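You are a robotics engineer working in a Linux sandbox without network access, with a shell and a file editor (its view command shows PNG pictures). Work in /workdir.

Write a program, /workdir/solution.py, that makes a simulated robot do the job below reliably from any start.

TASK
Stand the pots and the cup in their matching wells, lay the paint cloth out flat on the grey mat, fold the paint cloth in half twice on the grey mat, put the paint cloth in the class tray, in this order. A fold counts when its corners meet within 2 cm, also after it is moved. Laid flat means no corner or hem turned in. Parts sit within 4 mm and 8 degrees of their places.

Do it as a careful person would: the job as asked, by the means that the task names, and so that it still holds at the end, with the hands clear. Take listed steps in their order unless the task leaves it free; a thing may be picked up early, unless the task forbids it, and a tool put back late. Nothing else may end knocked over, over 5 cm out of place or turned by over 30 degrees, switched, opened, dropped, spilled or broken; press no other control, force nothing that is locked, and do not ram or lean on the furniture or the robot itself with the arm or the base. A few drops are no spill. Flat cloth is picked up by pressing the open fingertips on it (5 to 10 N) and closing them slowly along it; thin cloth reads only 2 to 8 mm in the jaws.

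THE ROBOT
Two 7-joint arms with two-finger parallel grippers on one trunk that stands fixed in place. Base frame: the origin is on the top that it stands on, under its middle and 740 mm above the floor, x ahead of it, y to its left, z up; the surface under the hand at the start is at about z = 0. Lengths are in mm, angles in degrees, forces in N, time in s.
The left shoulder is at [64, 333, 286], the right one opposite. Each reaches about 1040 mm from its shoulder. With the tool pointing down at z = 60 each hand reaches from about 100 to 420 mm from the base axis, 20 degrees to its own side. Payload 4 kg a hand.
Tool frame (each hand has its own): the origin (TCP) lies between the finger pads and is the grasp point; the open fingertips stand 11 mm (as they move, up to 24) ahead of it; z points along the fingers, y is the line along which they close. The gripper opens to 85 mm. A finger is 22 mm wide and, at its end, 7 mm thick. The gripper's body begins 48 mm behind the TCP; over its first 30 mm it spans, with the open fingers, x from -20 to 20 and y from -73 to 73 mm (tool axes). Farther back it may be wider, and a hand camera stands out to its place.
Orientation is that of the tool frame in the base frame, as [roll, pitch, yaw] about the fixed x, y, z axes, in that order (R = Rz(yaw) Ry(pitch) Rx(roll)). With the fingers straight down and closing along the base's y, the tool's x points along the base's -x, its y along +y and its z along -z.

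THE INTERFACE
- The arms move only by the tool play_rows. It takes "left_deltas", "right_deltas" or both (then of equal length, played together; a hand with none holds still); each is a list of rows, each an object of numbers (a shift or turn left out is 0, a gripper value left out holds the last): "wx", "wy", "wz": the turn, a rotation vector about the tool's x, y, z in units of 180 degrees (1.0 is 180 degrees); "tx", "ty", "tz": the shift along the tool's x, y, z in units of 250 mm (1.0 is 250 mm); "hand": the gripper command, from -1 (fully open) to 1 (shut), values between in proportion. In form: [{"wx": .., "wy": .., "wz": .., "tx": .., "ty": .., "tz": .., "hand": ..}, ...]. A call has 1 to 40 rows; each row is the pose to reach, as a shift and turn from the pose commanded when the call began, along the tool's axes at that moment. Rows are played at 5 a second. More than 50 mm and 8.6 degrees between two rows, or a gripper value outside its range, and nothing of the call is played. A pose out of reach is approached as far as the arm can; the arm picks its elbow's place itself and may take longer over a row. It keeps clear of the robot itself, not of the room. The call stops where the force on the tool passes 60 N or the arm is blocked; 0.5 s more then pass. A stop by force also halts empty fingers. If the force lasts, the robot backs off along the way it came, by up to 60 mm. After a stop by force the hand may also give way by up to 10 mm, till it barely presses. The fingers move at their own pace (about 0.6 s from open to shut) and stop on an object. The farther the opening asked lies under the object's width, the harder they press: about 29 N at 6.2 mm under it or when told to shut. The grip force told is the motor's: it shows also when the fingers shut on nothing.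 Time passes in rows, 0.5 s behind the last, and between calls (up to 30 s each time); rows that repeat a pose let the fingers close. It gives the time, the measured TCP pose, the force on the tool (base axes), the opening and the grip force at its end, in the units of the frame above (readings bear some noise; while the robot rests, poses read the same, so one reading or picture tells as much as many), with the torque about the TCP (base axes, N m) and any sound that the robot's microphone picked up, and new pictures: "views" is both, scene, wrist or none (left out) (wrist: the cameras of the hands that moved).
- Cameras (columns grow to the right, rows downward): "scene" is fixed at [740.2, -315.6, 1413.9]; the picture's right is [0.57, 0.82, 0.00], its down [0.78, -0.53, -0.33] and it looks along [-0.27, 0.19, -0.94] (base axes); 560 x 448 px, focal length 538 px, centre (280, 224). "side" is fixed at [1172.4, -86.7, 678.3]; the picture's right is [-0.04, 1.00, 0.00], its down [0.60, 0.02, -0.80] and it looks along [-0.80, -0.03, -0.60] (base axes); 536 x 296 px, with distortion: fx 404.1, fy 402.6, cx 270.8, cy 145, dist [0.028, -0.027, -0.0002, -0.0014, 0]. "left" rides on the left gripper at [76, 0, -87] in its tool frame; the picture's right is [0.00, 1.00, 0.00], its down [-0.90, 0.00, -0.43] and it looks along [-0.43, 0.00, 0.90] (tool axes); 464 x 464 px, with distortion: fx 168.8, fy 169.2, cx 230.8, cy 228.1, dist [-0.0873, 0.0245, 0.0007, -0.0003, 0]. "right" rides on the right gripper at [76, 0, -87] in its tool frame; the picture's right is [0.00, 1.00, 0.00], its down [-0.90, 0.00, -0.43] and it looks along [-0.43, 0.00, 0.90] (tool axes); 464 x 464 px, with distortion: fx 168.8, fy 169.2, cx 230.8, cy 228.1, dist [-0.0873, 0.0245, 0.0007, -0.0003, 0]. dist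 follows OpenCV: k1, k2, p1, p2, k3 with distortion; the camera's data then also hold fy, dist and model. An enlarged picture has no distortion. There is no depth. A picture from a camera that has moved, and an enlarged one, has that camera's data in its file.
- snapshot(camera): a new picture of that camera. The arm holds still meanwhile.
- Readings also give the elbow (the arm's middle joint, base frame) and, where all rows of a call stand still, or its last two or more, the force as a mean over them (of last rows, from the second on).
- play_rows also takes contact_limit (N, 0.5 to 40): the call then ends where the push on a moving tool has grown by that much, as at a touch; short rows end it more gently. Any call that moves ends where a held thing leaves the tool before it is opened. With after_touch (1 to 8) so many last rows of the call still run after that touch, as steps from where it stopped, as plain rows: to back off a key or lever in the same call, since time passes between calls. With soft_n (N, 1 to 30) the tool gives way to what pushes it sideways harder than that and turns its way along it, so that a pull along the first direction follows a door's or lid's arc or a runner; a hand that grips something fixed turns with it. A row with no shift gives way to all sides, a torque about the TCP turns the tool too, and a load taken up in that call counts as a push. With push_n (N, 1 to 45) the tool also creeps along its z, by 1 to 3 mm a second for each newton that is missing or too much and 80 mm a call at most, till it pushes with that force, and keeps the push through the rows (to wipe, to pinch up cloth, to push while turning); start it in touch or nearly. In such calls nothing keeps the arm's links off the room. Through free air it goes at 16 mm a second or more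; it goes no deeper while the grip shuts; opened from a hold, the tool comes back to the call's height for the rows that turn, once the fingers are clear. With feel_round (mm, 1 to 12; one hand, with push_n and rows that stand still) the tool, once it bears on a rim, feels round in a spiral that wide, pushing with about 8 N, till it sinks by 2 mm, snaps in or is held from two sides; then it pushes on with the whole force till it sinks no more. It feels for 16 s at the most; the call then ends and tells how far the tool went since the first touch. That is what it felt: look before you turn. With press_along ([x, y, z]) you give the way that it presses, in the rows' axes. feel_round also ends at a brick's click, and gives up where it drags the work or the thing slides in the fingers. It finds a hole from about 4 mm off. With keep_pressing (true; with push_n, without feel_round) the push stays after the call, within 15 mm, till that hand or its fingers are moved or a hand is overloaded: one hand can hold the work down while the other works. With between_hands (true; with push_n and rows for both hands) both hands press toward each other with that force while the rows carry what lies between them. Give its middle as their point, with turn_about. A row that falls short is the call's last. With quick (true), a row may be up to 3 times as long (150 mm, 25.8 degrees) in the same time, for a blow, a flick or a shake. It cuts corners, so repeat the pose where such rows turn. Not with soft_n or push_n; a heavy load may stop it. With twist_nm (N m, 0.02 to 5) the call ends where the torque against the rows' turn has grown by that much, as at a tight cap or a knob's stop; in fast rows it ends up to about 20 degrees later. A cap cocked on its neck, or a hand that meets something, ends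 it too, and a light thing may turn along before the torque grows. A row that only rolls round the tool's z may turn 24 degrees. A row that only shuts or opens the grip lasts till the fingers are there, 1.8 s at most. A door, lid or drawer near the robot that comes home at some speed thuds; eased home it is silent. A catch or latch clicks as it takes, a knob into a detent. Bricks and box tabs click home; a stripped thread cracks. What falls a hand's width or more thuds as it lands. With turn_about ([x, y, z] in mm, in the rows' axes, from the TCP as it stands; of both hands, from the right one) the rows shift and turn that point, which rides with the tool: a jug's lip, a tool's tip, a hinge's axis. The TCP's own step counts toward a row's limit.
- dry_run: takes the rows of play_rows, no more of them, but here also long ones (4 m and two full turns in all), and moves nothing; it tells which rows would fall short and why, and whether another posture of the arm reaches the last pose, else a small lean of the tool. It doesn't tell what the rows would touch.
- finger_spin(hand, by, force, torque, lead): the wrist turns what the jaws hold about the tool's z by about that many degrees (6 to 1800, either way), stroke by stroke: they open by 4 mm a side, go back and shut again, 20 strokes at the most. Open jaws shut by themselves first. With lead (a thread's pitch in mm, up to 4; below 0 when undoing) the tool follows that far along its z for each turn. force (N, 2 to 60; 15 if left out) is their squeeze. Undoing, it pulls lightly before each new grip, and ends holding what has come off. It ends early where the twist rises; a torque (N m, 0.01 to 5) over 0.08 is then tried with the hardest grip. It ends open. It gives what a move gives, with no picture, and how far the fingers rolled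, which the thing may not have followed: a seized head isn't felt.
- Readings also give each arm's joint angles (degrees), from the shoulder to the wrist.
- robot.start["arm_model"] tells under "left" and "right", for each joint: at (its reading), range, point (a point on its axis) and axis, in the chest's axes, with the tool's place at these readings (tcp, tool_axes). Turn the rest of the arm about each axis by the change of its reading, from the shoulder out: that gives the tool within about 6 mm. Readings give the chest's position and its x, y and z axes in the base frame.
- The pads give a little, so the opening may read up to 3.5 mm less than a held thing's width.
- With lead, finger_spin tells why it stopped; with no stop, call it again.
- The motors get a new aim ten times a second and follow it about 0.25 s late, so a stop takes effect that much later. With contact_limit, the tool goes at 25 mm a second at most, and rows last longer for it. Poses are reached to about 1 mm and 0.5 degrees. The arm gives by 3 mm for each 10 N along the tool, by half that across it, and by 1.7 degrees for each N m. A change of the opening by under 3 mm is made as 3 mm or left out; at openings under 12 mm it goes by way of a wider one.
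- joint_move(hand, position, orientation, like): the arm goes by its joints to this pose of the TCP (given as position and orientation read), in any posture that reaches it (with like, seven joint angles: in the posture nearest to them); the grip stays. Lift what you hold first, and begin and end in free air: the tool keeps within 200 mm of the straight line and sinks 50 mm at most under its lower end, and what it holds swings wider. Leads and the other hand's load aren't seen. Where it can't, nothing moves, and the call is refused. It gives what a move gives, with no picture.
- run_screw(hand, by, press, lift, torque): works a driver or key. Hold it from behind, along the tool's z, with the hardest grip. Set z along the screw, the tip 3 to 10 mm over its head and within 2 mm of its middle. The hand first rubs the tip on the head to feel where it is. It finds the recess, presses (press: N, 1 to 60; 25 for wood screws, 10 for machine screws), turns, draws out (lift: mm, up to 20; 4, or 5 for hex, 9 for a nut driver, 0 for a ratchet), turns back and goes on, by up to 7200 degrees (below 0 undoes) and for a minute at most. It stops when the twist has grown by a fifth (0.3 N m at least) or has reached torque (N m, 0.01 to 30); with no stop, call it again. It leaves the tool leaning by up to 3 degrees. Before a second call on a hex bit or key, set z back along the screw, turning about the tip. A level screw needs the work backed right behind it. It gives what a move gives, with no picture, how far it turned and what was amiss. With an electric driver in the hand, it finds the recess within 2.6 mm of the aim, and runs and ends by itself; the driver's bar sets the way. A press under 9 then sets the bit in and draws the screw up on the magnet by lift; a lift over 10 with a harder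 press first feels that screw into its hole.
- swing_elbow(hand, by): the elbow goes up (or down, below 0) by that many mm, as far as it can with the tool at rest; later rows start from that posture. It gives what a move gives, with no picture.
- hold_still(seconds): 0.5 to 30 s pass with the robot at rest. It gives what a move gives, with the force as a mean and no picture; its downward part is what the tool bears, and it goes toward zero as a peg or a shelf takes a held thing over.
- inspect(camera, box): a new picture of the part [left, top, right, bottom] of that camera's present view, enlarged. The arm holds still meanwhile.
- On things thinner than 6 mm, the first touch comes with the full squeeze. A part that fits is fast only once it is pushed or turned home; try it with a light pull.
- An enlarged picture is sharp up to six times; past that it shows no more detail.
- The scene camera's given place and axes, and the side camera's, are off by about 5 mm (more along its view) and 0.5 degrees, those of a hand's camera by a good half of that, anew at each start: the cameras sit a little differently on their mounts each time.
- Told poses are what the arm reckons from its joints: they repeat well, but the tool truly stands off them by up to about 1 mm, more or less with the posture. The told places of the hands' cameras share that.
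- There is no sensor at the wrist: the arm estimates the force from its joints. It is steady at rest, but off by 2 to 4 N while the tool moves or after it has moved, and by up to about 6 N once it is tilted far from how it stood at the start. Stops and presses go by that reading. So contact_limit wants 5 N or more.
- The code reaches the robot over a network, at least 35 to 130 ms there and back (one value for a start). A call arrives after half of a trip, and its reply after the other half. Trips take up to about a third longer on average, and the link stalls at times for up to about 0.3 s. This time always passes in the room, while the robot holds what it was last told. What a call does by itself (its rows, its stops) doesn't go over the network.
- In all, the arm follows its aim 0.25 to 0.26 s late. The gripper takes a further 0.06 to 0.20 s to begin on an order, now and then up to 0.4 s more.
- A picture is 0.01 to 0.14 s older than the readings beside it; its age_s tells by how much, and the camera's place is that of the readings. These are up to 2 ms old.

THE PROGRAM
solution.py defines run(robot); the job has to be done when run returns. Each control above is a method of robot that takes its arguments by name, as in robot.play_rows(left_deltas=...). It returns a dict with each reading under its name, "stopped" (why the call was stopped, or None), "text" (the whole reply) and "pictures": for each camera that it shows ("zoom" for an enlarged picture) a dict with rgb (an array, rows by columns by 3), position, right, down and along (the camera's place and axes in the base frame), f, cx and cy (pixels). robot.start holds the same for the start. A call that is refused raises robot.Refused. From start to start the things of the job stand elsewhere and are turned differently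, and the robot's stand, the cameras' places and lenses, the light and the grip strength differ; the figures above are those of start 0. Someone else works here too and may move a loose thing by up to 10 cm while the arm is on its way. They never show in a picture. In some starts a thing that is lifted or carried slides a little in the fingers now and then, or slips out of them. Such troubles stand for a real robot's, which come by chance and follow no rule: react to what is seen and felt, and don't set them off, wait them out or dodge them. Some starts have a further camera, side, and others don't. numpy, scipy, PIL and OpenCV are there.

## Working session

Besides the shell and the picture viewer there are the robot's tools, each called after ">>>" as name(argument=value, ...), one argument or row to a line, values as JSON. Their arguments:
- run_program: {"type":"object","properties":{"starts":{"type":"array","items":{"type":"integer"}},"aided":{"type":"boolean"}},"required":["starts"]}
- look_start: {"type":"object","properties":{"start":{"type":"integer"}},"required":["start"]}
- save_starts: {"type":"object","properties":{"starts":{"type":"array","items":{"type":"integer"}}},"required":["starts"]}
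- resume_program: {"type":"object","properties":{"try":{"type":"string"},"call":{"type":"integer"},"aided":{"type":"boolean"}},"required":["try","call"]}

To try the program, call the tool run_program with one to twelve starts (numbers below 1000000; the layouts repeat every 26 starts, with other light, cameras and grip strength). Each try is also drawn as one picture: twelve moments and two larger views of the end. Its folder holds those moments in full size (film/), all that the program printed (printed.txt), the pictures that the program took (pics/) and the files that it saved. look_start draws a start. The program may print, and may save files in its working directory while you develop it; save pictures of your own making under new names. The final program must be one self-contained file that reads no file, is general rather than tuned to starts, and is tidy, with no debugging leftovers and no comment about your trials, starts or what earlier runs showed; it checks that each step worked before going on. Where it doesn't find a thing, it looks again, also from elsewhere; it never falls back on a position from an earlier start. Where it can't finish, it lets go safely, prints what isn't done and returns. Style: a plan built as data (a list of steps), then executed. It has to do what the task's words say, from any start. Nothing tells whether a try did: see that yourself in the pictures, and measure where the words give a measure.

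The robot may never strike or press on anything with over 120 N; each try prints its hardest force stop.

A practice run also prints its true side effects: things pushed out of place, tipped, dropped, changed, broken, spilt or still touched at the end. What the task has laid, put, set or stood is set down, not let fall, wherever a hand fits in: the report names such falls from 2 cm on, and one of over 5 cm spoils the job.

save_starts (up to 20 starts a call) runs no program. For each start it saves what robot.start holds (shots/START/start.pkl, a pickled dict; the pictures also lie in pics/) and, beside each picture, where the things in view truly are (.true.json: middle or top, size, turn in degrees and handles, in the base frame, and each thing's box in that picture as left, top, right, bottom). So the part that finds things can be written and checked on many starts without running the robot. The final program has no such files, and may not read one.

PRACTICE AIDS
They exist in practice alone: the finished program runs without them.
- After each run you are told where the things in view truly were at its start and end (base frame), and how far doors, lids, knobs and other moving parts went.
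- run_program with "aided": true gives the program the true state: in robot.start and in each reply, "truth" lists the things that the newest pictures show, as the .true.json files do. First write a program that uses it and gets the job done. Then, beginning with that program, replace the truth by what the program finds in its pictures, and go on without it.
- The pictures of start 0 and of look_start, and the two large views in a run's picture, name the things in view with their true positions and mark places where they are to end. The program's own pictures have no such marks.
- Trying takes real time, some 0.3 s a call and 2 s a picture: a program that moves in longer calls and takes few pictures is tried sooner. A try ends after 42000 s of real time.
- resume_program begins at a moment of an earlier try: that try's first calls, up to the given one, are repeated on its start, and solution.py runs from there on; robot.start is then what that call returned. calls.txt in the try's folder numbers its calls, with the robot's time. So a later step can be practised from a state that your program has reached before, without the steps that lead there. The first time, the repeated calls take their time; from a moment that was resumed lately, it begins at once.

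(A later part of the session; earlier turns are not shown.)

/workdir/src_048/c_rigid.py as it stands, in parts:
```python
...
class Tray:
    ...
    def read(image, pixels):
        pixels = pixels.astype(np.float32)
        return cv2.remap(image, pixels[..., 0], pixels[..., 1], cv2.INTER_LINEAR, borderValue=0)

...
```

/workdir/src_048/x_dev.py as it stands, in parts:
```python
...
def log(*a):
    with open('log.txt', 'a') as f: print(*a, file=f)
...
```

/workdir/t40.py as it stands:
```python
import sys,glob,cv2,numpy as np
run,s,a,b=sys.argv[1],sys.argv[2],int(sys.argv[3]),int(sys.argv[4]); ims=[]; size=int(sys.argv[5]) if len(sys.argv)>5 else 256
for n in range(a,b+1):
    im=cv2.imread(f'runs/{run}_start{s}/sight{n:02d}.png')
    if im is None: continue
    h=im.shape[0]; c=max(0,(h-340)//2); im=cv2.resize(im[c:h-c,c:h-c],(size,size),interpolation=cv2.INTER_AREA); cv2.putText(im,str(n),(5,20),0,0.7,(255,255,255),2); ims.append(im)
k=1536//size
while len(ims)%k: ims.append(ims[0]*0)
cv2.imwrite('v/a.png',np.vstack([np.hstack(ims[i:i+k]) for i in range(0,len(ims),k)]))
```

```bash
cd /workdir && cat > t52.py <<'E'
import glob,re,sys,collections
S=collections.defaultdict(list)
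for run in sys.argv[1:]:
  for d in sorted(glob.glob(f'runs/{run}_*')):
    L=open(d+'/log.txt').read().split('\n'); ev=[]; note=None; first=True
    for l in L:
        if l.startswith('  plan'): note=l
        if l.startswith('FLAT'): ev.append(('FLAT',first)); first=False
        if l.startswith('SIGHT'):
            m=re.search(r"\]\]', ([\d.]+)\)",l); ev.append(('S',float(m[1]) if m else 0))
        if l.startswith('PINCH') and note:
            sides=re.findall(r'side=(?:np.float64\()?(-?[\d.]+)',note); g=[float(x) for x in re.findall(r"': \(([\d.]+), ",l)]
            ev.append(('P',sides,g,first))
        if l.startswith('SPAN'):
            a=l.split(); sc=[float(x) for x in re.findall(r'(-?\d+\.\d+)',l)]; ev.append(('SPAN',a[1],int(a[2]),max(sc)))
        if l.startswith('MISHAP'): ev.append(('M',))
    for i,e in enumerate(ev):
        if e[0]=='SPAN' and e[1]=='diagonal' and i+3<len(ev) and ev[i+1][0]=='S' and ev[i+2][0]=='P' and len(ev[i+2][2])==1:
            P=ev[i+2]; n=0; done=None
            for f in ev[i+2:]:
                if f[0]=='P': n+=1
                if f[0]=='S' and f[1]>0.66: done=n; break
            kind='trail' if e[2]<300 else 'odd' if e[2]<395 else 'full'
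            key=(kind,'tip' if float(P[1][0])==0 else 'corner','good keeper' if e[3]>0.6 else 'poor keeper')
            S[key].append((done,ev[i+1][1],P[2][0],'F' if P[3] else ''))
for k in sorted(S): print(k,len(S[k]),' '.join(f'{a}{d}/{b}/{c}' for a,b,c,d in S[k]))
E
python3 t52.py 046 047 048 049
```

```text
Traceback (most recent call last):
  File "/workdir/t52.py", line 15, in <module>
    a=l.split(); sc=[float(x) for x in re.findall(r'(-?\d+\.\d+)',l)]; ev.append(('SPAN',a[1],int(a[2]),max(sc)))
                                                                                              ~~~^^^^^^
ValueError: invalid literal for int() with base 10: 'or'
```

```bash
cd /workdir && sed -i "s/if l.startswith('SPAN'):/if l.startswith('SPAN') and l.split()[2].isdigit():/" t52.py && python3 t52.py 047 048 049
```

```text
('full', 'corner', 'good keeper') 20 1F/0.51/2.8 1F/0.5/3.6 None/0.41/0.0 None/0.53/4.1 None/0.42/3.6 1F/0.59/3.1 1F/0.64/2.8 1/0.5/2.8 1F/0.52/2.3 1F/0.55/2.3 2/0.44/0.0 3F/0.45/2.9 1F/0.54/2.9 1F/0.55/3.7 1/0.53/4.4 1F/0.53/4.0 1F/0.52/2.3 1/0.48/3.0 1F/0.42/2.7 1/0.52/2.7
('full', 'corner', 'poor keeper') 1 1/0.52/3.9
('full', 'tip', 'good keeper') 1 None/0.44/4.9
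('full', 'tip', 'poor keeper') 4 3/0.46/4.8 None/0.48/5.2 6/0.28/5.7 6F/0.44/3.4
('odd', 'corner', 'good keeper') 9 5/0.48/4.8 3/0.31/3.1 1/0.5/2.3 1/0.55/3.6 None/0.7/4.0 6F/0.61/3.2 1F/0.67/2.4 7/0.27/4.2 3/0.46/2.3
('odd', 'corner', 'poor keeper') 11 3/0.31/3.7 5/0.35/3.5 4/0.33/2.8 1F/0.45/3.5 None/0.37/3.2 6/0.49/3.2 4/0.44/4.0 1/0.45/4.0 4/0.3/3.0 5F/0.45/4.2 3F/0.33/2.7
('odd', 'tip', 'good keeper') 9 10/0.36/2.3 8/0.41/5.9 7/0.42/3.9 5/0.38/5.9 None/0.55/2.0 None/0.38/4.8 None/0.33/7.2 None/0.29/4.0 4F/0.29/4.2
('odd', 'tip', 'poor keeper') 12 4/0.33/6.4 2/0.51/9.2 4/0.47/3.2 None/0.58/2.0 10F/0.67/8.8 9F/0.33/3.5 8F/0.35/2.9 None/0.35/7.6 None/0.39/5.6 None/0.42/6.8 2/0.39/4.3 5/0.28/6.8
('trail', 'corner', 'good keeper') 6 2F/0.36/3.1 9/0.37/4.5 4F/0.41/2.9 None/0.32/2.9 None/0.37/2.4 2/0.48/2.7
('trail', 'corner', 'poor keeper') 4 None/0.41/3.6 6/0.33/6.4 3/0.44/2.3 7F/0.51/2.9
('trail', 'tip', 'poor keeper') 1 6/0.24/3.1
```

```bash
cd /workdir && cat > t53.py <<'E'
import glob,re,sys
for run in sys.argv[1:]:
  for d in sorted(glob.glob(f'runs/{run}_*')):
    L=open(d+'/log.txt').read().split('\n'); note=''
    for i,l in enumerate(L):
        if l.startswith('  plan'): note=l
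        if l.startswith('PINCH') and 'side=0, score=0.0' in note:
            pre=[re.sub(r' q\[[^]]*\]|R\d+ |t=','',x.strip())[2:] for x in L[i-4:i+4] if x.startswith('     . ')]
            nxt=[re.search(r"\]\]', ([\d.]+)\)",x) for x in L[i:i+30] if x.startswith('SIGHT')]
            print(d[5:],re.sub('np.float64','',l[6:]),re.search(r'course=(\d+)',note)[1],' | '.join(re.sub(r'\[[\d.-]+,[\d.-]+,','[',x.split(' ',1)[1]) for x in pre),nxt[0][1] if nxt and nxt[0] else None); note=''
E
python3 t53.py 048 049 | cut -c1-260
```

```text
048_start208 {'right': (2.4, 6, (1.0))} 45 r:[75.2] F[0] g50.4 | r:[29.6] F[11] g50.8 | r:[33.2] F[6] g2.4 | r:[64.1] F[-2] g2.4 | r:[501.0] F[-1] g2.4 | r:[61.0] F[1] g2.0 0.45
048_start211 {'right': (3.7, 5, (1.0))} 45 r:[74.2] F[1] g50.4 | r:[29.7] F[7] g50.8 | r:[33.2] F[5] g3.7 | r:[64.4] F[0] g2.3 | r:[503.6] F[2] g2.1 | r:[57.1] F[-2] g2.1 0.43
048_start211 {'right': (6.0, 8, (1.0))} 0 r:[75.0] F[0] g50.4 | r:[29.8] F[9] g50.8 | r:[33.2] F[8] g6.0 | r:[63.8] F[-1] g3.7 | r:[500.0] F[0] g3.7 | r:[59.1] F[0] g3.7 0.25
048_start212 {'right': (4.1, 10, (1.0))} 0 r:[76.1] F[2] g50.3 | r:[29.7] F[13] g50.8 | r:[32.9] F[10] g4.1 | r:[64.1] F[1] g4.1 | r:[498.5] F[1] g4.1 | r:[60.3] F[1] g3.6 0.23
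048_start214 {'right': (3.9, 9, (1.0))} 0 r:[75.5] F[0] g50.4 | r:[29.9] F[13] g50.7 | r:[33.2] F[9] g3.9 | r:[63.2] F[1] g2.0 | r:[501.5] F[1] g2.0 | r:[59.1] F[1] g2.0 0.42
048_start217 {'right': (4.0, 10, (1.0))} 45 r:[74.4] F[2] g50.0 | r:[30.4] F[12] g50.8 | r:[33.6] F[10] g4.0 | r:[64.0] F[-1] g2.0 | r:[500.5] F[2] g2.0 | r:[58.1] F[2] g2.0 0.44
048_start219 {'left': (5.1, 6, (1.9))} 0 r:[328.6] F[0] g50.3 l:[76.0] F[0] g50.3 | l:[31.4] F[5] g50.3 | l:[34.7] F[6] g5.1 | l:[64.7] F[-1] g5.1 | l:[508.9] F[-1] g4.8 | l:[58.9] F[-2] g4.8 0.32
048_start220 {'right': (2.0, 12, (1.0))} 0 r:[74.2] F[3] g50.3 | r:[29.8] F[15] g50.8 | r:[33.1] F[12] g2.0 | r:[64.4] F[2] g2.0 | r:[500.6] F[0] g2.0 | r:[58.9] F[3] g2.0 0.38
048_start222 {'left': (3.6, 6, (1.0))} 0 r:[329.4] F[1] g50.0 l:[75.8] F[2] g50.4 | l:[30.7] F[8] g50.8 | l:[34.3] F[6] g3.6 | l:[63.7] F[0] g3.6 | l:[507.0] F[-1] g3.6 | l:[59.0] F[1] g3.6 0.31
048_start224 {'right': (9.0, 11, (1.0))} 0 r:[75.2] F[2] g50.3 | r:[30.3] F[13] g51.1 | r:[34.0] F[11] g9.0 | r:[64.3] F[1] g9.0 | r:[502.8] F[2] g7.4 | r:[60.3] F[0] g6.6 0.12
048_start224 {'left': (8.2, 21, (1.0))} 0 l:[69.6] F[2] g49.9 r:[328.2] F[0] g49.5 | l:[24.8] F[18] g51.1 | l:[30.2] F[21] g8.2 | l:[64.2] F[0] g7.0 | l:[503.8] F[-1] g6.6 | l:[60.5] F[0] g6.2 0.11
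048_start224 {'left': (8.6, 14, (1.0))} 0 l:[69.2] F[1] g50.3 r:[332.6] F[-1] g50.3 | l:[24.1] F[16] g51.5 | l:[29.0] F[14] g8.6 | l:[65.0] F[0] g7.4 | l:[502.7] F[0] g7.4 | l:[57.4] F[0] g7.0 0.1
048_start224 {'left': (9.0, 16, (1.0))} 0 l:[68.7] F[1] g50.3 r:[328.1] F[1] g50.3 | l:[24.2] F[15] g51.5 | l:[29.2] F[16] g9.0 | l:[63.3] F[0] g7.4 | l:[505.4] F[0] g7.0 | l:[58.9] F[1] g6.6 0.1
048_start224 {'left': (8.6, 23, (1.0))} 0 l:[69.5] F[0] g49.9 r:[330.0] F[2] g50.3 | l:[25.7] F[21] g51.5 | l:[30.6] F[23] g8.6 | l:[64.5] F[-1] g8.2 | l:[506.2] F[1] g7.0 | l:[59.1] F[0] g6.6 0.13
048_start224 {'left': (12.1, 28, (1.0))} 0 l:[69.6] F[1] g49.9 r:[329.6] F[1] g50.3 | l:[26.5] F[23] g51.9 | l:[32.4] F[28] g12.1 | l:[64.0] F[1] g7.0 | l:[505.8] F[0] g6.6 | l:[57.9] F[2] g6.2 0.12
048_start224 {'left': (9.8, 21, (1.0))} 0 l:[70.3] F[2] g50.7 r:[330.4] F[-2] g50.3 | l:[25.6] F[21] g51.1 | l:[30.7] F[21] g9.8 | l:[63.1] F[1] g7.4 | l:[507.0] F[0] g6.6 | l:[59.1] F[0] g5.9 0.12
048_start224 {'left': (6.2, 22, (1.0))} 0 l:[69.3] F[1] g49.5 r:[329.5] F[1] g50.3 | l:[25.2] F[22] g51.9 | l:[30.5] F[22] g6.2 | l:[64.2] F[0] g5.5 | l:[506.1] F[2] g5.1 | l:[57.9] F[1] g5.1 0.13
048_start227 {'right': (2.2, 7, (1.0))} 0 r:[75.4] F[0] g50.4 | r:[30.0] F[13] g50.8 | r:[33.2] F[7] g2.2 | r:[63.9] F[-2] g2.2 | r:[502.7] F[-3] g2.2 | r:[57.0] F[0] g2.2 0.39
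048_start229 {'left': (4.0, 6, (1.0))} 0 l:[77.9] F[1] g49.9 r:[330.3] F[2] g50.4 | l:[31.6] F[8] g50.8 | l:[34.8] F[6] g4.0 | l:[62.9] F[0] g3.5 | l:[507.0] F[0] g3.5 | l:[60.8] F[1] g3.5 0.22
049_start235 {'left': (6.9, 5, (-1.0))} 0 r:[331.1] F[-2] g49.9 l:[69.4] F[1] g49.9 | l:[23.8] F[12] g50.8 | l:[24.1] F[9] g50.4 | l:[28.4] F[5] g6.9 | l:[64.7] F[0] g6.0 | l:[506.3] F[2] g4.4 | l:[58.9] F[0] g4.4 0.17
049_start235 {'left': (12.9, 6, (-4.3))} 0 l:[25.4] F[17] g51.5 | l:[26.0] F[11] g50.4 | l:[26.5] F[7] g49.9 | l:[30.7] F[6] g12.9 | l:[64.6] F[0] g12.9 | l:[505.7] F[2] g2.3 | l:[58.4] F[0] g2.3 0.59
049_start236 {'left': (5.3, 5, (-0.9))} 0 l:[68.9] F[1] g49.9 r:[331.4] F[1] g49.9 | l:[23.4] F[11] g50.9 | l:[23.7] F[8] g50.4 | l:[28.3] F[5] g5.3 | l:[64.4] F[0] g5.3 | l:[507.4] F[-3] g4.8 | l:[59.5] F[0] g4.8 0.25
049_start239 {'right': (3.9, 5, (-1.3))} 0 r:[74.9] F[2] g50.1 | r:[30.0] F[13] g51.2 | r:[30.3] F[9] g50.4 | r:[33.8] F[5] g3.9 | r:[64.2] F[0] g3.9 | r:[503.4] F[2] g3.9 | r:[59.6] F[0] g3.9 0.24
049_start241 {'right': (2.8, 5, (-1.0))} 45 r:[74.5] F[0] g50.4 | r:[29.9] F[12] g50.8 | r:[30.1] F[9] g50.8 | r:[33.2] F[5] g2.8 | r:[64.1] F[-3] g2.8 | r:[502.0] F[0] g2.1 | r:[60.2] F[1] g2.1 0.45
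049_start242 {'right': (7.2, 6, (-1.3))} 0 r:[74.5] F[2] g50.5 | r:[29.8] F[13] g51.3 | r:[30.2] F[8] g50.5 | r:[33.8] F[6] g7.2 | r:[64.5] F[0] g7.2 | r:[501.4] F[0] g6.4 | r:[56.9] F[1] g6.1 0.26
049_start242 {'left': (8.4, 7, (-0.6))} 0 l:[68.8] F[0] g49.9 | l:[23.6] F[10] g50.8 | l:[24.0] F[9] g50.5 | l:[28.3] F[7] g8.4 | l:[65.3] F[0] g2.3 | l:[505.2] F[-3] g2.3 | l:[59.3] F[0] g2.3 0.34
049_start244 {'left': (2.9, 4, (1.0))} 0 l:[77.4] F[1] g50.4 r:[329.9] F[0] g50.4 | l:[30.7] F[7] g50.4 | l:[33.7] F[4] g2.9 | l:[63.5] F[0] g2.3 | l:[506.8] F[-1] g2.3 | l:[58.7] F[-1] g2.3 0.38
049_start244 {'left': (2.0, 6, (-0.6))} 0 l:[69.9] F[0] g50.0 r:[331.6] F[1] g50.4 | l:[24.0] F[10] g50.4 | l:[24.1] F[8] g50.4 | l:[27.5] F[6] g2.0 | l:[63.9] F[-1] g2.0 | l:[508.7] F[1] g2.0 | l:[60.1] F[0] g2.0 0.49
049_start247 {'left': (3.5, 9, (-1.0))} 0 l:[70.4] F[3] g50.4 r:[330.2] F[0] g49.9 | l:[24.6] F[12] g51.2 | l:[24.8] F[9] g50.9 | l:[27.9] F[9] g3.5 | l:[63.1] F[2] g3.5 | l:[506.4] F[2] g3.5 | l:[57.9] F[2] g3.5 0.35
049_start249 {'left': (5.2, 6, (1.0))} 0 l:[70.3] F[0] g50.0 r:[330.1] F[2] g50.4 | l:[23.8] F[9] g50.8 | l:[27.1] F[6] g5.2 | l:[64.7] F[-2] g5.2 | l:[505.4] F[-3] g4.8 | l:[60.0] F[0] g4.8 0.36
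049_start251 {'right': (10.8, 9, (1.0))} 0 r:[74.6] F[0] g50.4 | r:[29.5] F[8] g50.8 | r:[34.3] F[9] g10.8 | r:[65.2] F[-1] g6.4 | r:[498.8] F[1] g5.3 | r:[56.8] F[0] g4.8 0.27
049_start251 {'left': (4.8, 5, (1.0))} 0 l:[69.7] F[-1] g50.4 r:[330.6] F[0] g49.9 | l:[23.0] F[7] g51.3 | l:[27.6] F[5] g4.8 | l:[64.6] F[-2] g3.9 | l:[506.2] F[-2] g2.8 | l:[59.6] F[0] g2.8 0.31
049_start252 {'right': (6.1, 7, (-1.0))} 0 r:[75.1] F[-1] g50.0 | r:[29.8] F[12] g51.1 | r:[30.0] F[10] g50.8 | r:[33.8] F[7] g6.1 | r:[64.1] F[0] g4.0 | r:[499.5] F[-1] g4.0 | r:[60.3] F[1] g4.0 0.28
049_start254 {'right': (1.9, 4, (-1.0))} 0 r:[75.1] F[0] g50.2 | r:[30.3] F[12] g50.5 | r:[30.5] F[8] g50.5 | r:[33.6] F[4] g1.9 | r:[64.8] F[1] g1.9 | r:[500.9] F[1] g1.9 | r:[58.6] F[0] g1.9 0.41
049_start257 {'right': (2.3, 6, (-1.4))} 45 r:[75.9] F[0] g50.5 | r:[30.1] F[13] g51.3 | r:[30.4] F[8] g50.9 | r:[33.9] F[6] g2.3 | r:[63.9] F[0] g2.3 | r:[504.9] F[1] g2.3 | r:[57.9] F[-1] g2.3 0.4
```

```bash
cd /workdir && grep -n -A26 '^SIGHT 14 ' runs/049_start251/log.txt | sed -E 's/np.float(64|32)//g; s/R[0-9]+ //' | cut -c1-250 | head -50; grep -n -B3 -A6 '^SIGHT 12 ' runs/049_start235/log.txt | cut -c1-220; grep -h '^MAT' runs/049_start251/log.txt runs/049_start235/log.txt; python3 t40.py 049 251 12 18 330
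```

```text
496:SIGHT 14 right 557.9 ('[[555,67,1],[300,207,129],[371,214,1],[638,58,1]]', 0.43) [(3, 5, -1, 1.0, 1.0), (3, 145, 1, 0.97, 1.0)]
497-     . t=562.9 r:[461.3,-469.9,328.9] F[0,1,0] g84.9 q[-19,16,1,84,0,80,-50] 
498-MISHAP the hands found no way to take the cloth
499-  plan 12 20 0 (Corner(xy=array([297.45146567, 180.91112155]), course=(9.700698135245176), side=-1, score=0.38986862897872926, tip=1.0), array([-0.93969262,  0.34202014])) {}
500-   dry: every row is in reach
501-     . t=564.3 l:[299.2,180.0,213.1] F[-1,0,-3] g2.3 q[11,9,-23,117,4,61,134] 
502-     . t=569.7 l:[759.9,12.8,505.4] F[0,0,0] g2.3 q[15,36,-25,41,21,58,137] 
503-     . t=575.7 l:[296.5,178.3,172.3] F[2,0,0] g2.3 q[5,10,-30,126,6,45,130] 
504-     . t=579.8 r:[467.8,44.7,268.1] F[-1,1,0] g84.9 q[28,39,-30,63,19,83,-12] right
505-SIGHT 15 right 579.8 ('[[568,77,1],[294,198,124],[373,211,1],[637,52,1]]', 0.44) [(3, 5, -1, 0.99, 1.0), (0, 133, 1, 0.97, 1.0)]
506-     . t=584.9 r:[458.9,-470.6,327.9] F[0,0,0] g84.9 q[-20,16,0,84,0,80,-50] 
507-MISHAP the hands found no way to take the cloth
508-  plan 12 19 0 (Corner(xy=array([296.8900304 , 177.87322044]), course=(9.99982546685328), side=-1, score=0.38986862897872926, tip=1.0), array([-0.93969262,  0.34202014])) {}
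509-   dry: every row is in reach
510-     . t=586.4 l:[299.3,176.9,212.9] F[2,-1,-1] g2.3 q[6,10,-31,116,5,61,131] 
511-     . t=591.7 l:[760.9,12.2,503.2] F[0,-1,1] g2.3 q[14,37,-30,41,26,59,135] 
512-     . t=597.7 l:[297.1,181.4,172.8] F[-1,0,-2] g2.3 q[-3,10,-39,126,10,46,128] 
513-     . t=601.9 r:[468.2,47.4,268.2] F[-1,0,0] g84.9 q[28,39,-31,62,19,83,-12] right
514-SIGHT 16 right 601.9 ('[[569,87,1],[294,202,125],[372,215,1],[634,52,1]]', 0.45) [(3, 5, -1, 1.0, 1.0), (0, 130, 1, 1.0, 1.0)]
515-     . t=606.8 r:[460.7,-470.4,331.5] F[-1,0,0] g84.9 q[-20,16,-1,83,0,81,-51] 
516-MISHAP the hands found no way to take the cloth
517-     . t=614.6 l:[316.9,130.1,39.2] F[3,1,0] g2.3 q[21,34,-22,128,32,23,100] 
518-     . t=616.5 l:[317.3,130.4,100.0] F[0,0,-2] g45.5 q[13,26,-32,125,24,35,107] 
519-     . t=621.7 l:[402.3,539.8,328.9] F[-1,0,0] g85.1 q[-30,13,2,88,0,80,62] r:[380.2,69.8,423.5] F[0,0,0] g84.9 q[38,32,-33,45,18,106,-10] right left
520-SIGHT 17 right 621.7 ('[[470,143,1],[311,163,1],[351,186,1],[555,118,1]]', 0.31) []
521-  plan 46 130 118 (Corner(xy=array([293. , 116.5]), course=15.178860896106084, side=0, score=(0.42316836), tip=1.0), array([-0.93969262,  0.34202014])) {'left': (105, [-0.0, 0.0])}
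522-   dry: every row is in reach
270-     . t=406.4 R3862 l:[762.7,8.4,506.3] F[0,0,2] g4.4 q[19,36,-15,40,12,58,81] 
271-     . t=412.8 R3937 l:[358.6,154.8,58.9] F[0,1,0] g4.4 q[22,30,-11,124,12,27,67] 
272-     . t=417.5 R4003 r:[510.8,28.6,269.9] F[0,0,-2] g85.1 q[30,43,-14,51,4,90,1] right
273:SIGHT 12 right 417.5 ('[[458,181,21],[450,190,20],[450,196,20],[502,113,8]]', 0.17) [(3, 2, 1, 0.91, 1.0)]
274-MISHAP the hands found no way to take the cloth
275-     . t=422.4 R4074 r:[460.0,-470.1,330.9] F[0,-1,-1] g85.1 q[-7,16,17,84,-5,81,-46] 
276-     . t=430.1 R4172 l:[320.4,127.2,40.2] F[-1,1,3] g4.4 q[31,32,-9,128,14,20,59] 
277-     . t=432.2 R4193 l:[321.3,127.3,99.7] F[0,0,1] g45.3 q[26,24,-14,125,10,33,62] 
278-     . t=437.4 R4206 r:[383.5,68.1,421.6] F[0,0,-3] g85.1 q[44,31,-17,45,9,105,-5] l:[399.7,539.4,330.4] F[0,0,0] g85.1 q[-20,12,14,89,-3,80,65] right left
279-SIGHT 13 right 437.4 ('[[413,156,1],[415,170,1],[418,171,4],[404,78,8]]', 0.18) [(2, 4, 1, 1.0, 1.0), (3, 50, -1, 0.83, 0.7)]
MAT Mat(centre=array([408., 175.]), far=np.float64(658.0), edge=np.float64(696.0))
MAT Mat(centre=array([411., 172.]), far=np.float64(661.0), edge=np.float64(699.0))
```

View /workdir/v/a.png

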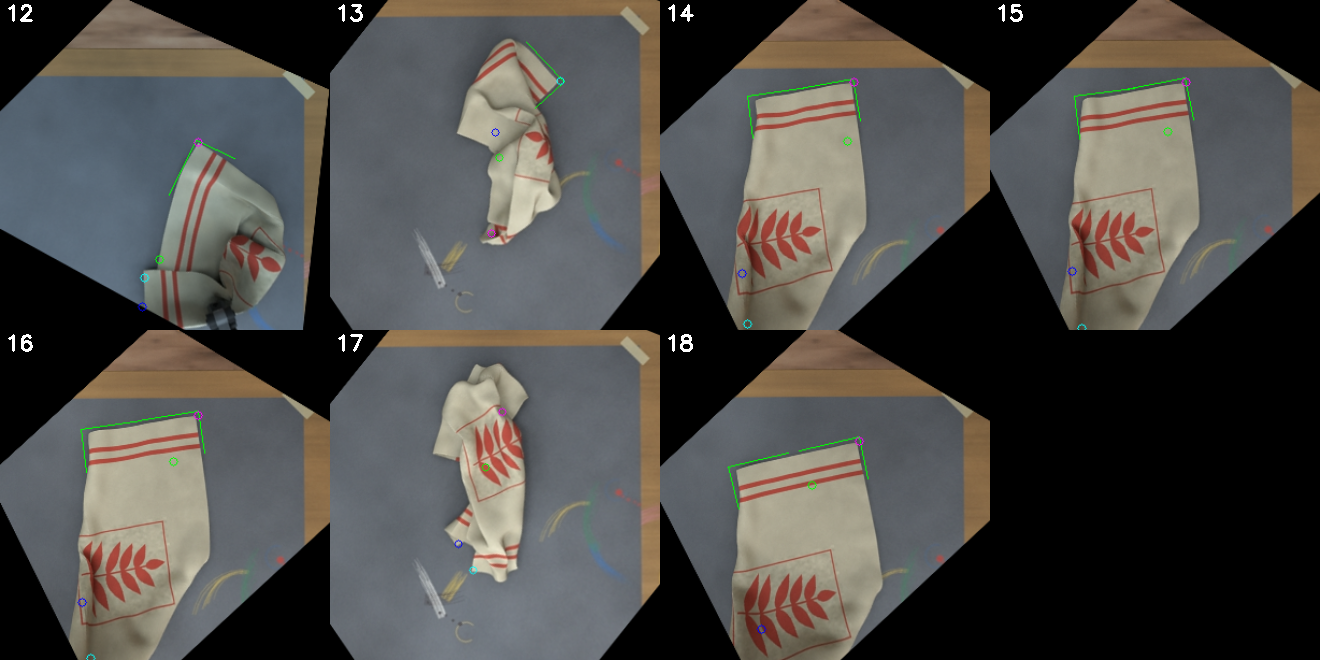

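```bash
cd /workdir && cp -r src src_049 && cat t46.py; echo ------; cat t45.py; echo -----; cat t44.py; echo ----; cat dev.py
```

```text
from t45 import *
class Fl:
    share=1.03
    def __init__(s,q,bad):
        s.centre=q.mean(0); s.frame=True
        s.corners=[S.Corner(xy,S.heading(q[k^1]-xy),int(np.sign(S.wrap(S.heading(s.centre-xy)-S.heading(q[k^1]-xy)))),1.0,0.1 if k==bad else 1.0) for k,xy in enumerate(q)]
    hems=S.ClothSight.hems
for (mx,my),tall,bad,rep in itertools.product([(360,20),(410,220),(360,220)],(0,1),range(4),(0,1)):
    W=world(mx,my); far=mx+225; m=W.middle
    q=np.array([[far,m+137],[far-394,m+137],[far-394,m-137],[far,m-137]],float) if tall else np.array([[far,m+197],[far,m-197],[far-275,m-197],[far-275,m+197]],float)
    if q[bad][0]<far: continue
    sg=Fl(q,bad); W.repairs=rep; LOG.clear()
    ok=W.take_hem(sg)
    if ok:
        a=lastplan(); cs,kind=a[4]; flips=S.wrap(S.heading(sg.centre-cs['left'].xy)-S.heading(cs['right'].xy-cs['left'].xy))>0
        print(mx,my,'tall' if tall else 'wide','bad',q[bad],'rep',rep,kind,'flips',flips,'has bad',min(c.tip for c in cs.values())<0.5,a[2],a[3],a[5],flush=True)
    else: print(mx,my,tall,bad,rep,'NO')
------
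import sys, os, itertools, numpy as np
sys.path.insert(0,'/workdir'); import solution as S; from fake import Fake
os.makedirs('/tmp/rp',exist_ok=True); os.chdir('/tmp/rp'); S.peek=lambda *a: None; S.Rig.gap=lambda s,h: 3.0
LOG=[]; S.log=lambda *a: LOG.append(a)
def world(mx,my):
    f=Fake(6,S)
    for h,p in (('right',(460,-100,330)),('left',(400,540,330))): f.yaw[h]=150; f._set(h,np.array(p),S.Pose(p,150).axes)
    f.start=dict(f.st); g=S.Rig(f); g.C=np.zeros((4,3)); P=S.PotWork(g); P.tray=S.Tray((mx+85,my-482),0,[]); P.stood=set(S.VESSELS); P.tray.paints=[p.paint for p in S.POTS]; P.check_tray=lambda: None
    W=S.ClothWork(g,P); W.note_tray(); W.mat=S.Mat(np.array([mx,my]),mx+250,mx+290); return W
class Sg:
    def __init__(s,c,share=0.5): s.corners=c; s.share=share
    def tips(s): return []
    def hems(s): return []
def lastplan(): return [a for a in LOG if a[0]=='  plan'][-1]
if __name__=='__main__':
  for (mx,my),h0,side in itertools.product([(360,20),(360,220),(410,20),(410,220)],S.HANDS,(1,-1)):
    W=world(mx,my); H=W.hands
    try:
        c=S.Corner(np.array([400.,W.middle]),20,0,0.3,1.0); p=H.plan(list(W.trail_moves(h0,c,{h0:S.corner_pinch(c)},S.at(S.corner_pinch(c).xy,0)))); W.take(p,{h0:c}); W.trail(p)
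        way=p.move.note[1]; far=H.tip(h0)[:2]-380*way
        def sight(hand,place,r,cs=None): H.hover(hand,place,60+1.55*r); return Sg(cur)
        W.sight=sight
        cur=[S.Corner(far,S.heading(way)-side*35,side,1.0,1.0)]; W.take_next(); k=W.keeper; K=H.tip(k)[:2]; out=f'{mx} {my} keeper {k} side {side} swept {W.swept[0]} K {K.round()} lean {W.rig.pose(k).lean.round()}'
        inward=-S.OUTWARD[k]; peak=K+inward*305+(-W.swept)*215
        cur=[S.Corner(peak,S.heading(K-peak),-side,1.0,1.0)]; W.take_next(); a=lastplan()
        print(out,'peak',peak.round(),W.laid,'cost',a[2],a[3],a[5],{h:round(W.rig.pose(h).yaw) for h in S.HANDS},flush=True)
    except S.Mishap as e: print(mx,my,h0,side,'FAIL',e)
-----
import sys,re,glob,json,pickle,cv2,numpy as np
import solution as S
S.log=lambda *a:None
def sights(run):
    for f in sorted(glob.glob(f'runs/{run}_*/log.txt')):
        d=f[:-8]; s=d.split('start')[1]; L=open(f).read().split('\n')
        Z=[(p,json.load(open(p))) for p in sorted(glob.glob(d+'/pics/*_zoom.json'),key=lambda p:int(p.split('/')[-1].split('_')[0]))]
        Z=[(p,j) for p,j in Z if j['position'][2]<900 and j['position'][0]<1100]
        mount=np.zeros(6); k=0
        for i,l in enumerate(L):
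            m=re.match(r"tray .*'\] (\[[^\]]*\])",l)
            if m:
                try: mount=np.array([float(x) for x in re.findall(r'-?[\d.]+',m[1])])
                except Exception: pass
            if l.startswith('SIGHT'):
                hand=l.split()[2]; pos=None
                for b in L[i::-1]:
                    m=re.search(hand[0]+r':(\[.*?\])',b)
                    if m and b.startswith('     .') and 'elbow' not in b: pos=np.array(eval(m[1])); break
                for kk in range(k,len(Z)):
                    if abs(np.linalg.norm(np.array(Z[kk][1]['position'])-pos)-115.5)<5: k=kk+1; z=Z[kk]; break
                else: z=None
                m=re.search(r"\('(.*?)', ([\d.]+)",l)
                if z and m: yield f'{run}/{s}:{l.split()[1]}',z,hand,(mount if hand=='right' and len(mount)==6 else np.zeros(6)),np.array(eval(m[1])),float(m[2]),any(x.startswith('FLAT') for x in L[i+1:i+3])
def view(z,mount):
    p=dict(z[1]); p['rgb']=cv2.imread(z[0][:-4]+'png')[...,::-1]
    return S.View(p,85).remounted(mount)
if __name__=='__main__':
    for run in sys.argv[1:]:
        for name,z,hand,mount,C,op,flat in sights(run):
            if op<0.95: continue
            sg=S.ClothSight(view(z,mount),C[:,:2].mean(0),330,1)
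            q=sg.outline(); q=np.roll(q,np.argmax(S.sides_of(q))%2,axis=0)
            print('%-11s'%name,hand[0],op,'FLAT' if flat else '    ',round(sg.share,2),(S.sides_of(q)-[391,272]*2).round().astype(int),'true',(S.sides_of(C[:,:2])-[391,272]*2).round().astype(int),C[:,2],bool(sg.frame),sg.lies_flat(),[round(c.tip,2) for c in sg.corners],flush=True)
----
import pickle, json, glob, os, sys
import numpy as np, cv2
def load(*parts):
    ns={}
    src=''.join(open(f'/workdir/src/{p}.py').read() for p in parts)
    exec(compile(src,'parts','exec'),ns); return ns
def shot(i): return pickle.load(open(f'/workdir/shots/{i}/start.pkl','rb'))
def true(i):
    T={}
    for f in glob.glob(f'/workdir/shots/{i}/pics/*.true.json'):
        for t in json.load(open(f))['things']:
            n=t['name'].split()[0]
            if n=='class': n='tray' if 'centre' in t else 'floor'
            T[n]=t
    return T
def pic(f):
    f=f[:-4] if f.endswith('.png') else f
    d=json.load(open(f+'.json')); d['rgb']=cv2.imread(f+'.png')[...,::-1].copy(); return d
def save(f,im): cv2.imwrite('/workdir/v/'+f,np.ascontiguousarray(np.clip(im,0,255).astype(np.uint8)[...,::-1]) if im.ndim==3 else im)
def tiles(ims,cols):
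    H=max(i.shape[0] for i in ims);W=max(i.shape[1] for i in ims)
    M=np.zeros(((len(ims)+cols-1)//cols*H,cols*W,3),np.uint8)
    for k,i in enumerate(ims):
        if i.ndim==2: i=np.dstack([i]*3)
        M[k//cols*H:k//cols*H+i.shape[0],k%cols*W:k%cols*W+i.shape[1]]=np.clip(i,0,255)
    return M
import re
def runviews(run,ns,hand='right',gap=None):
    """wrist views of a run with the mount from its log; .tcp is worked out from the camera"""
    m=np.zeros(6); gaps=[]
    for l in open(f'/workdir/runs/{run}/log.txt'):
        if l.startswith('tray ') and hand=='right': m=np.array(re.findall(r'\[(.*?)\]',l)[2].split(),float)
        if l.startswith('mount '+hand): m=np.array(re.findall(r'\[(.*?)\]',l)[0].split(),float)
        q=re.search(hand[0]+r':\[(.*?)\] F\[(.*?)\] g([\d.]+)',l)
        if q and l.rstrip().endswith(('right','left')): gaps.append((np.array(q[1].split(','),float),float(q[3]),float(re.search(r't=([\d.]+)',l)[1])))
    out=[]
    for f in sorted(glob.glob(f'/workdir/runs/{run}/pics/*_{hand}.png'))[1:]:
        P=pic(f); d,a=np.array(P['down']),np.array(P['along']); x=-0.9026*d-0.4305*a; z=-0.4305*d+0.9026*a
        tcp=np.array(P['position'])-76*x+87*z
        g=min(gaps,key=lambda g:np.linalg.norm(g[0]-tcp))
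        v=ns['View'](P,g[1]).remounted(m); v.name=os.path.basename(f)[:3]; v.tcp=tcp; v.gap=g[1]; v.t=g[2]; out.append(v)
    return out
```

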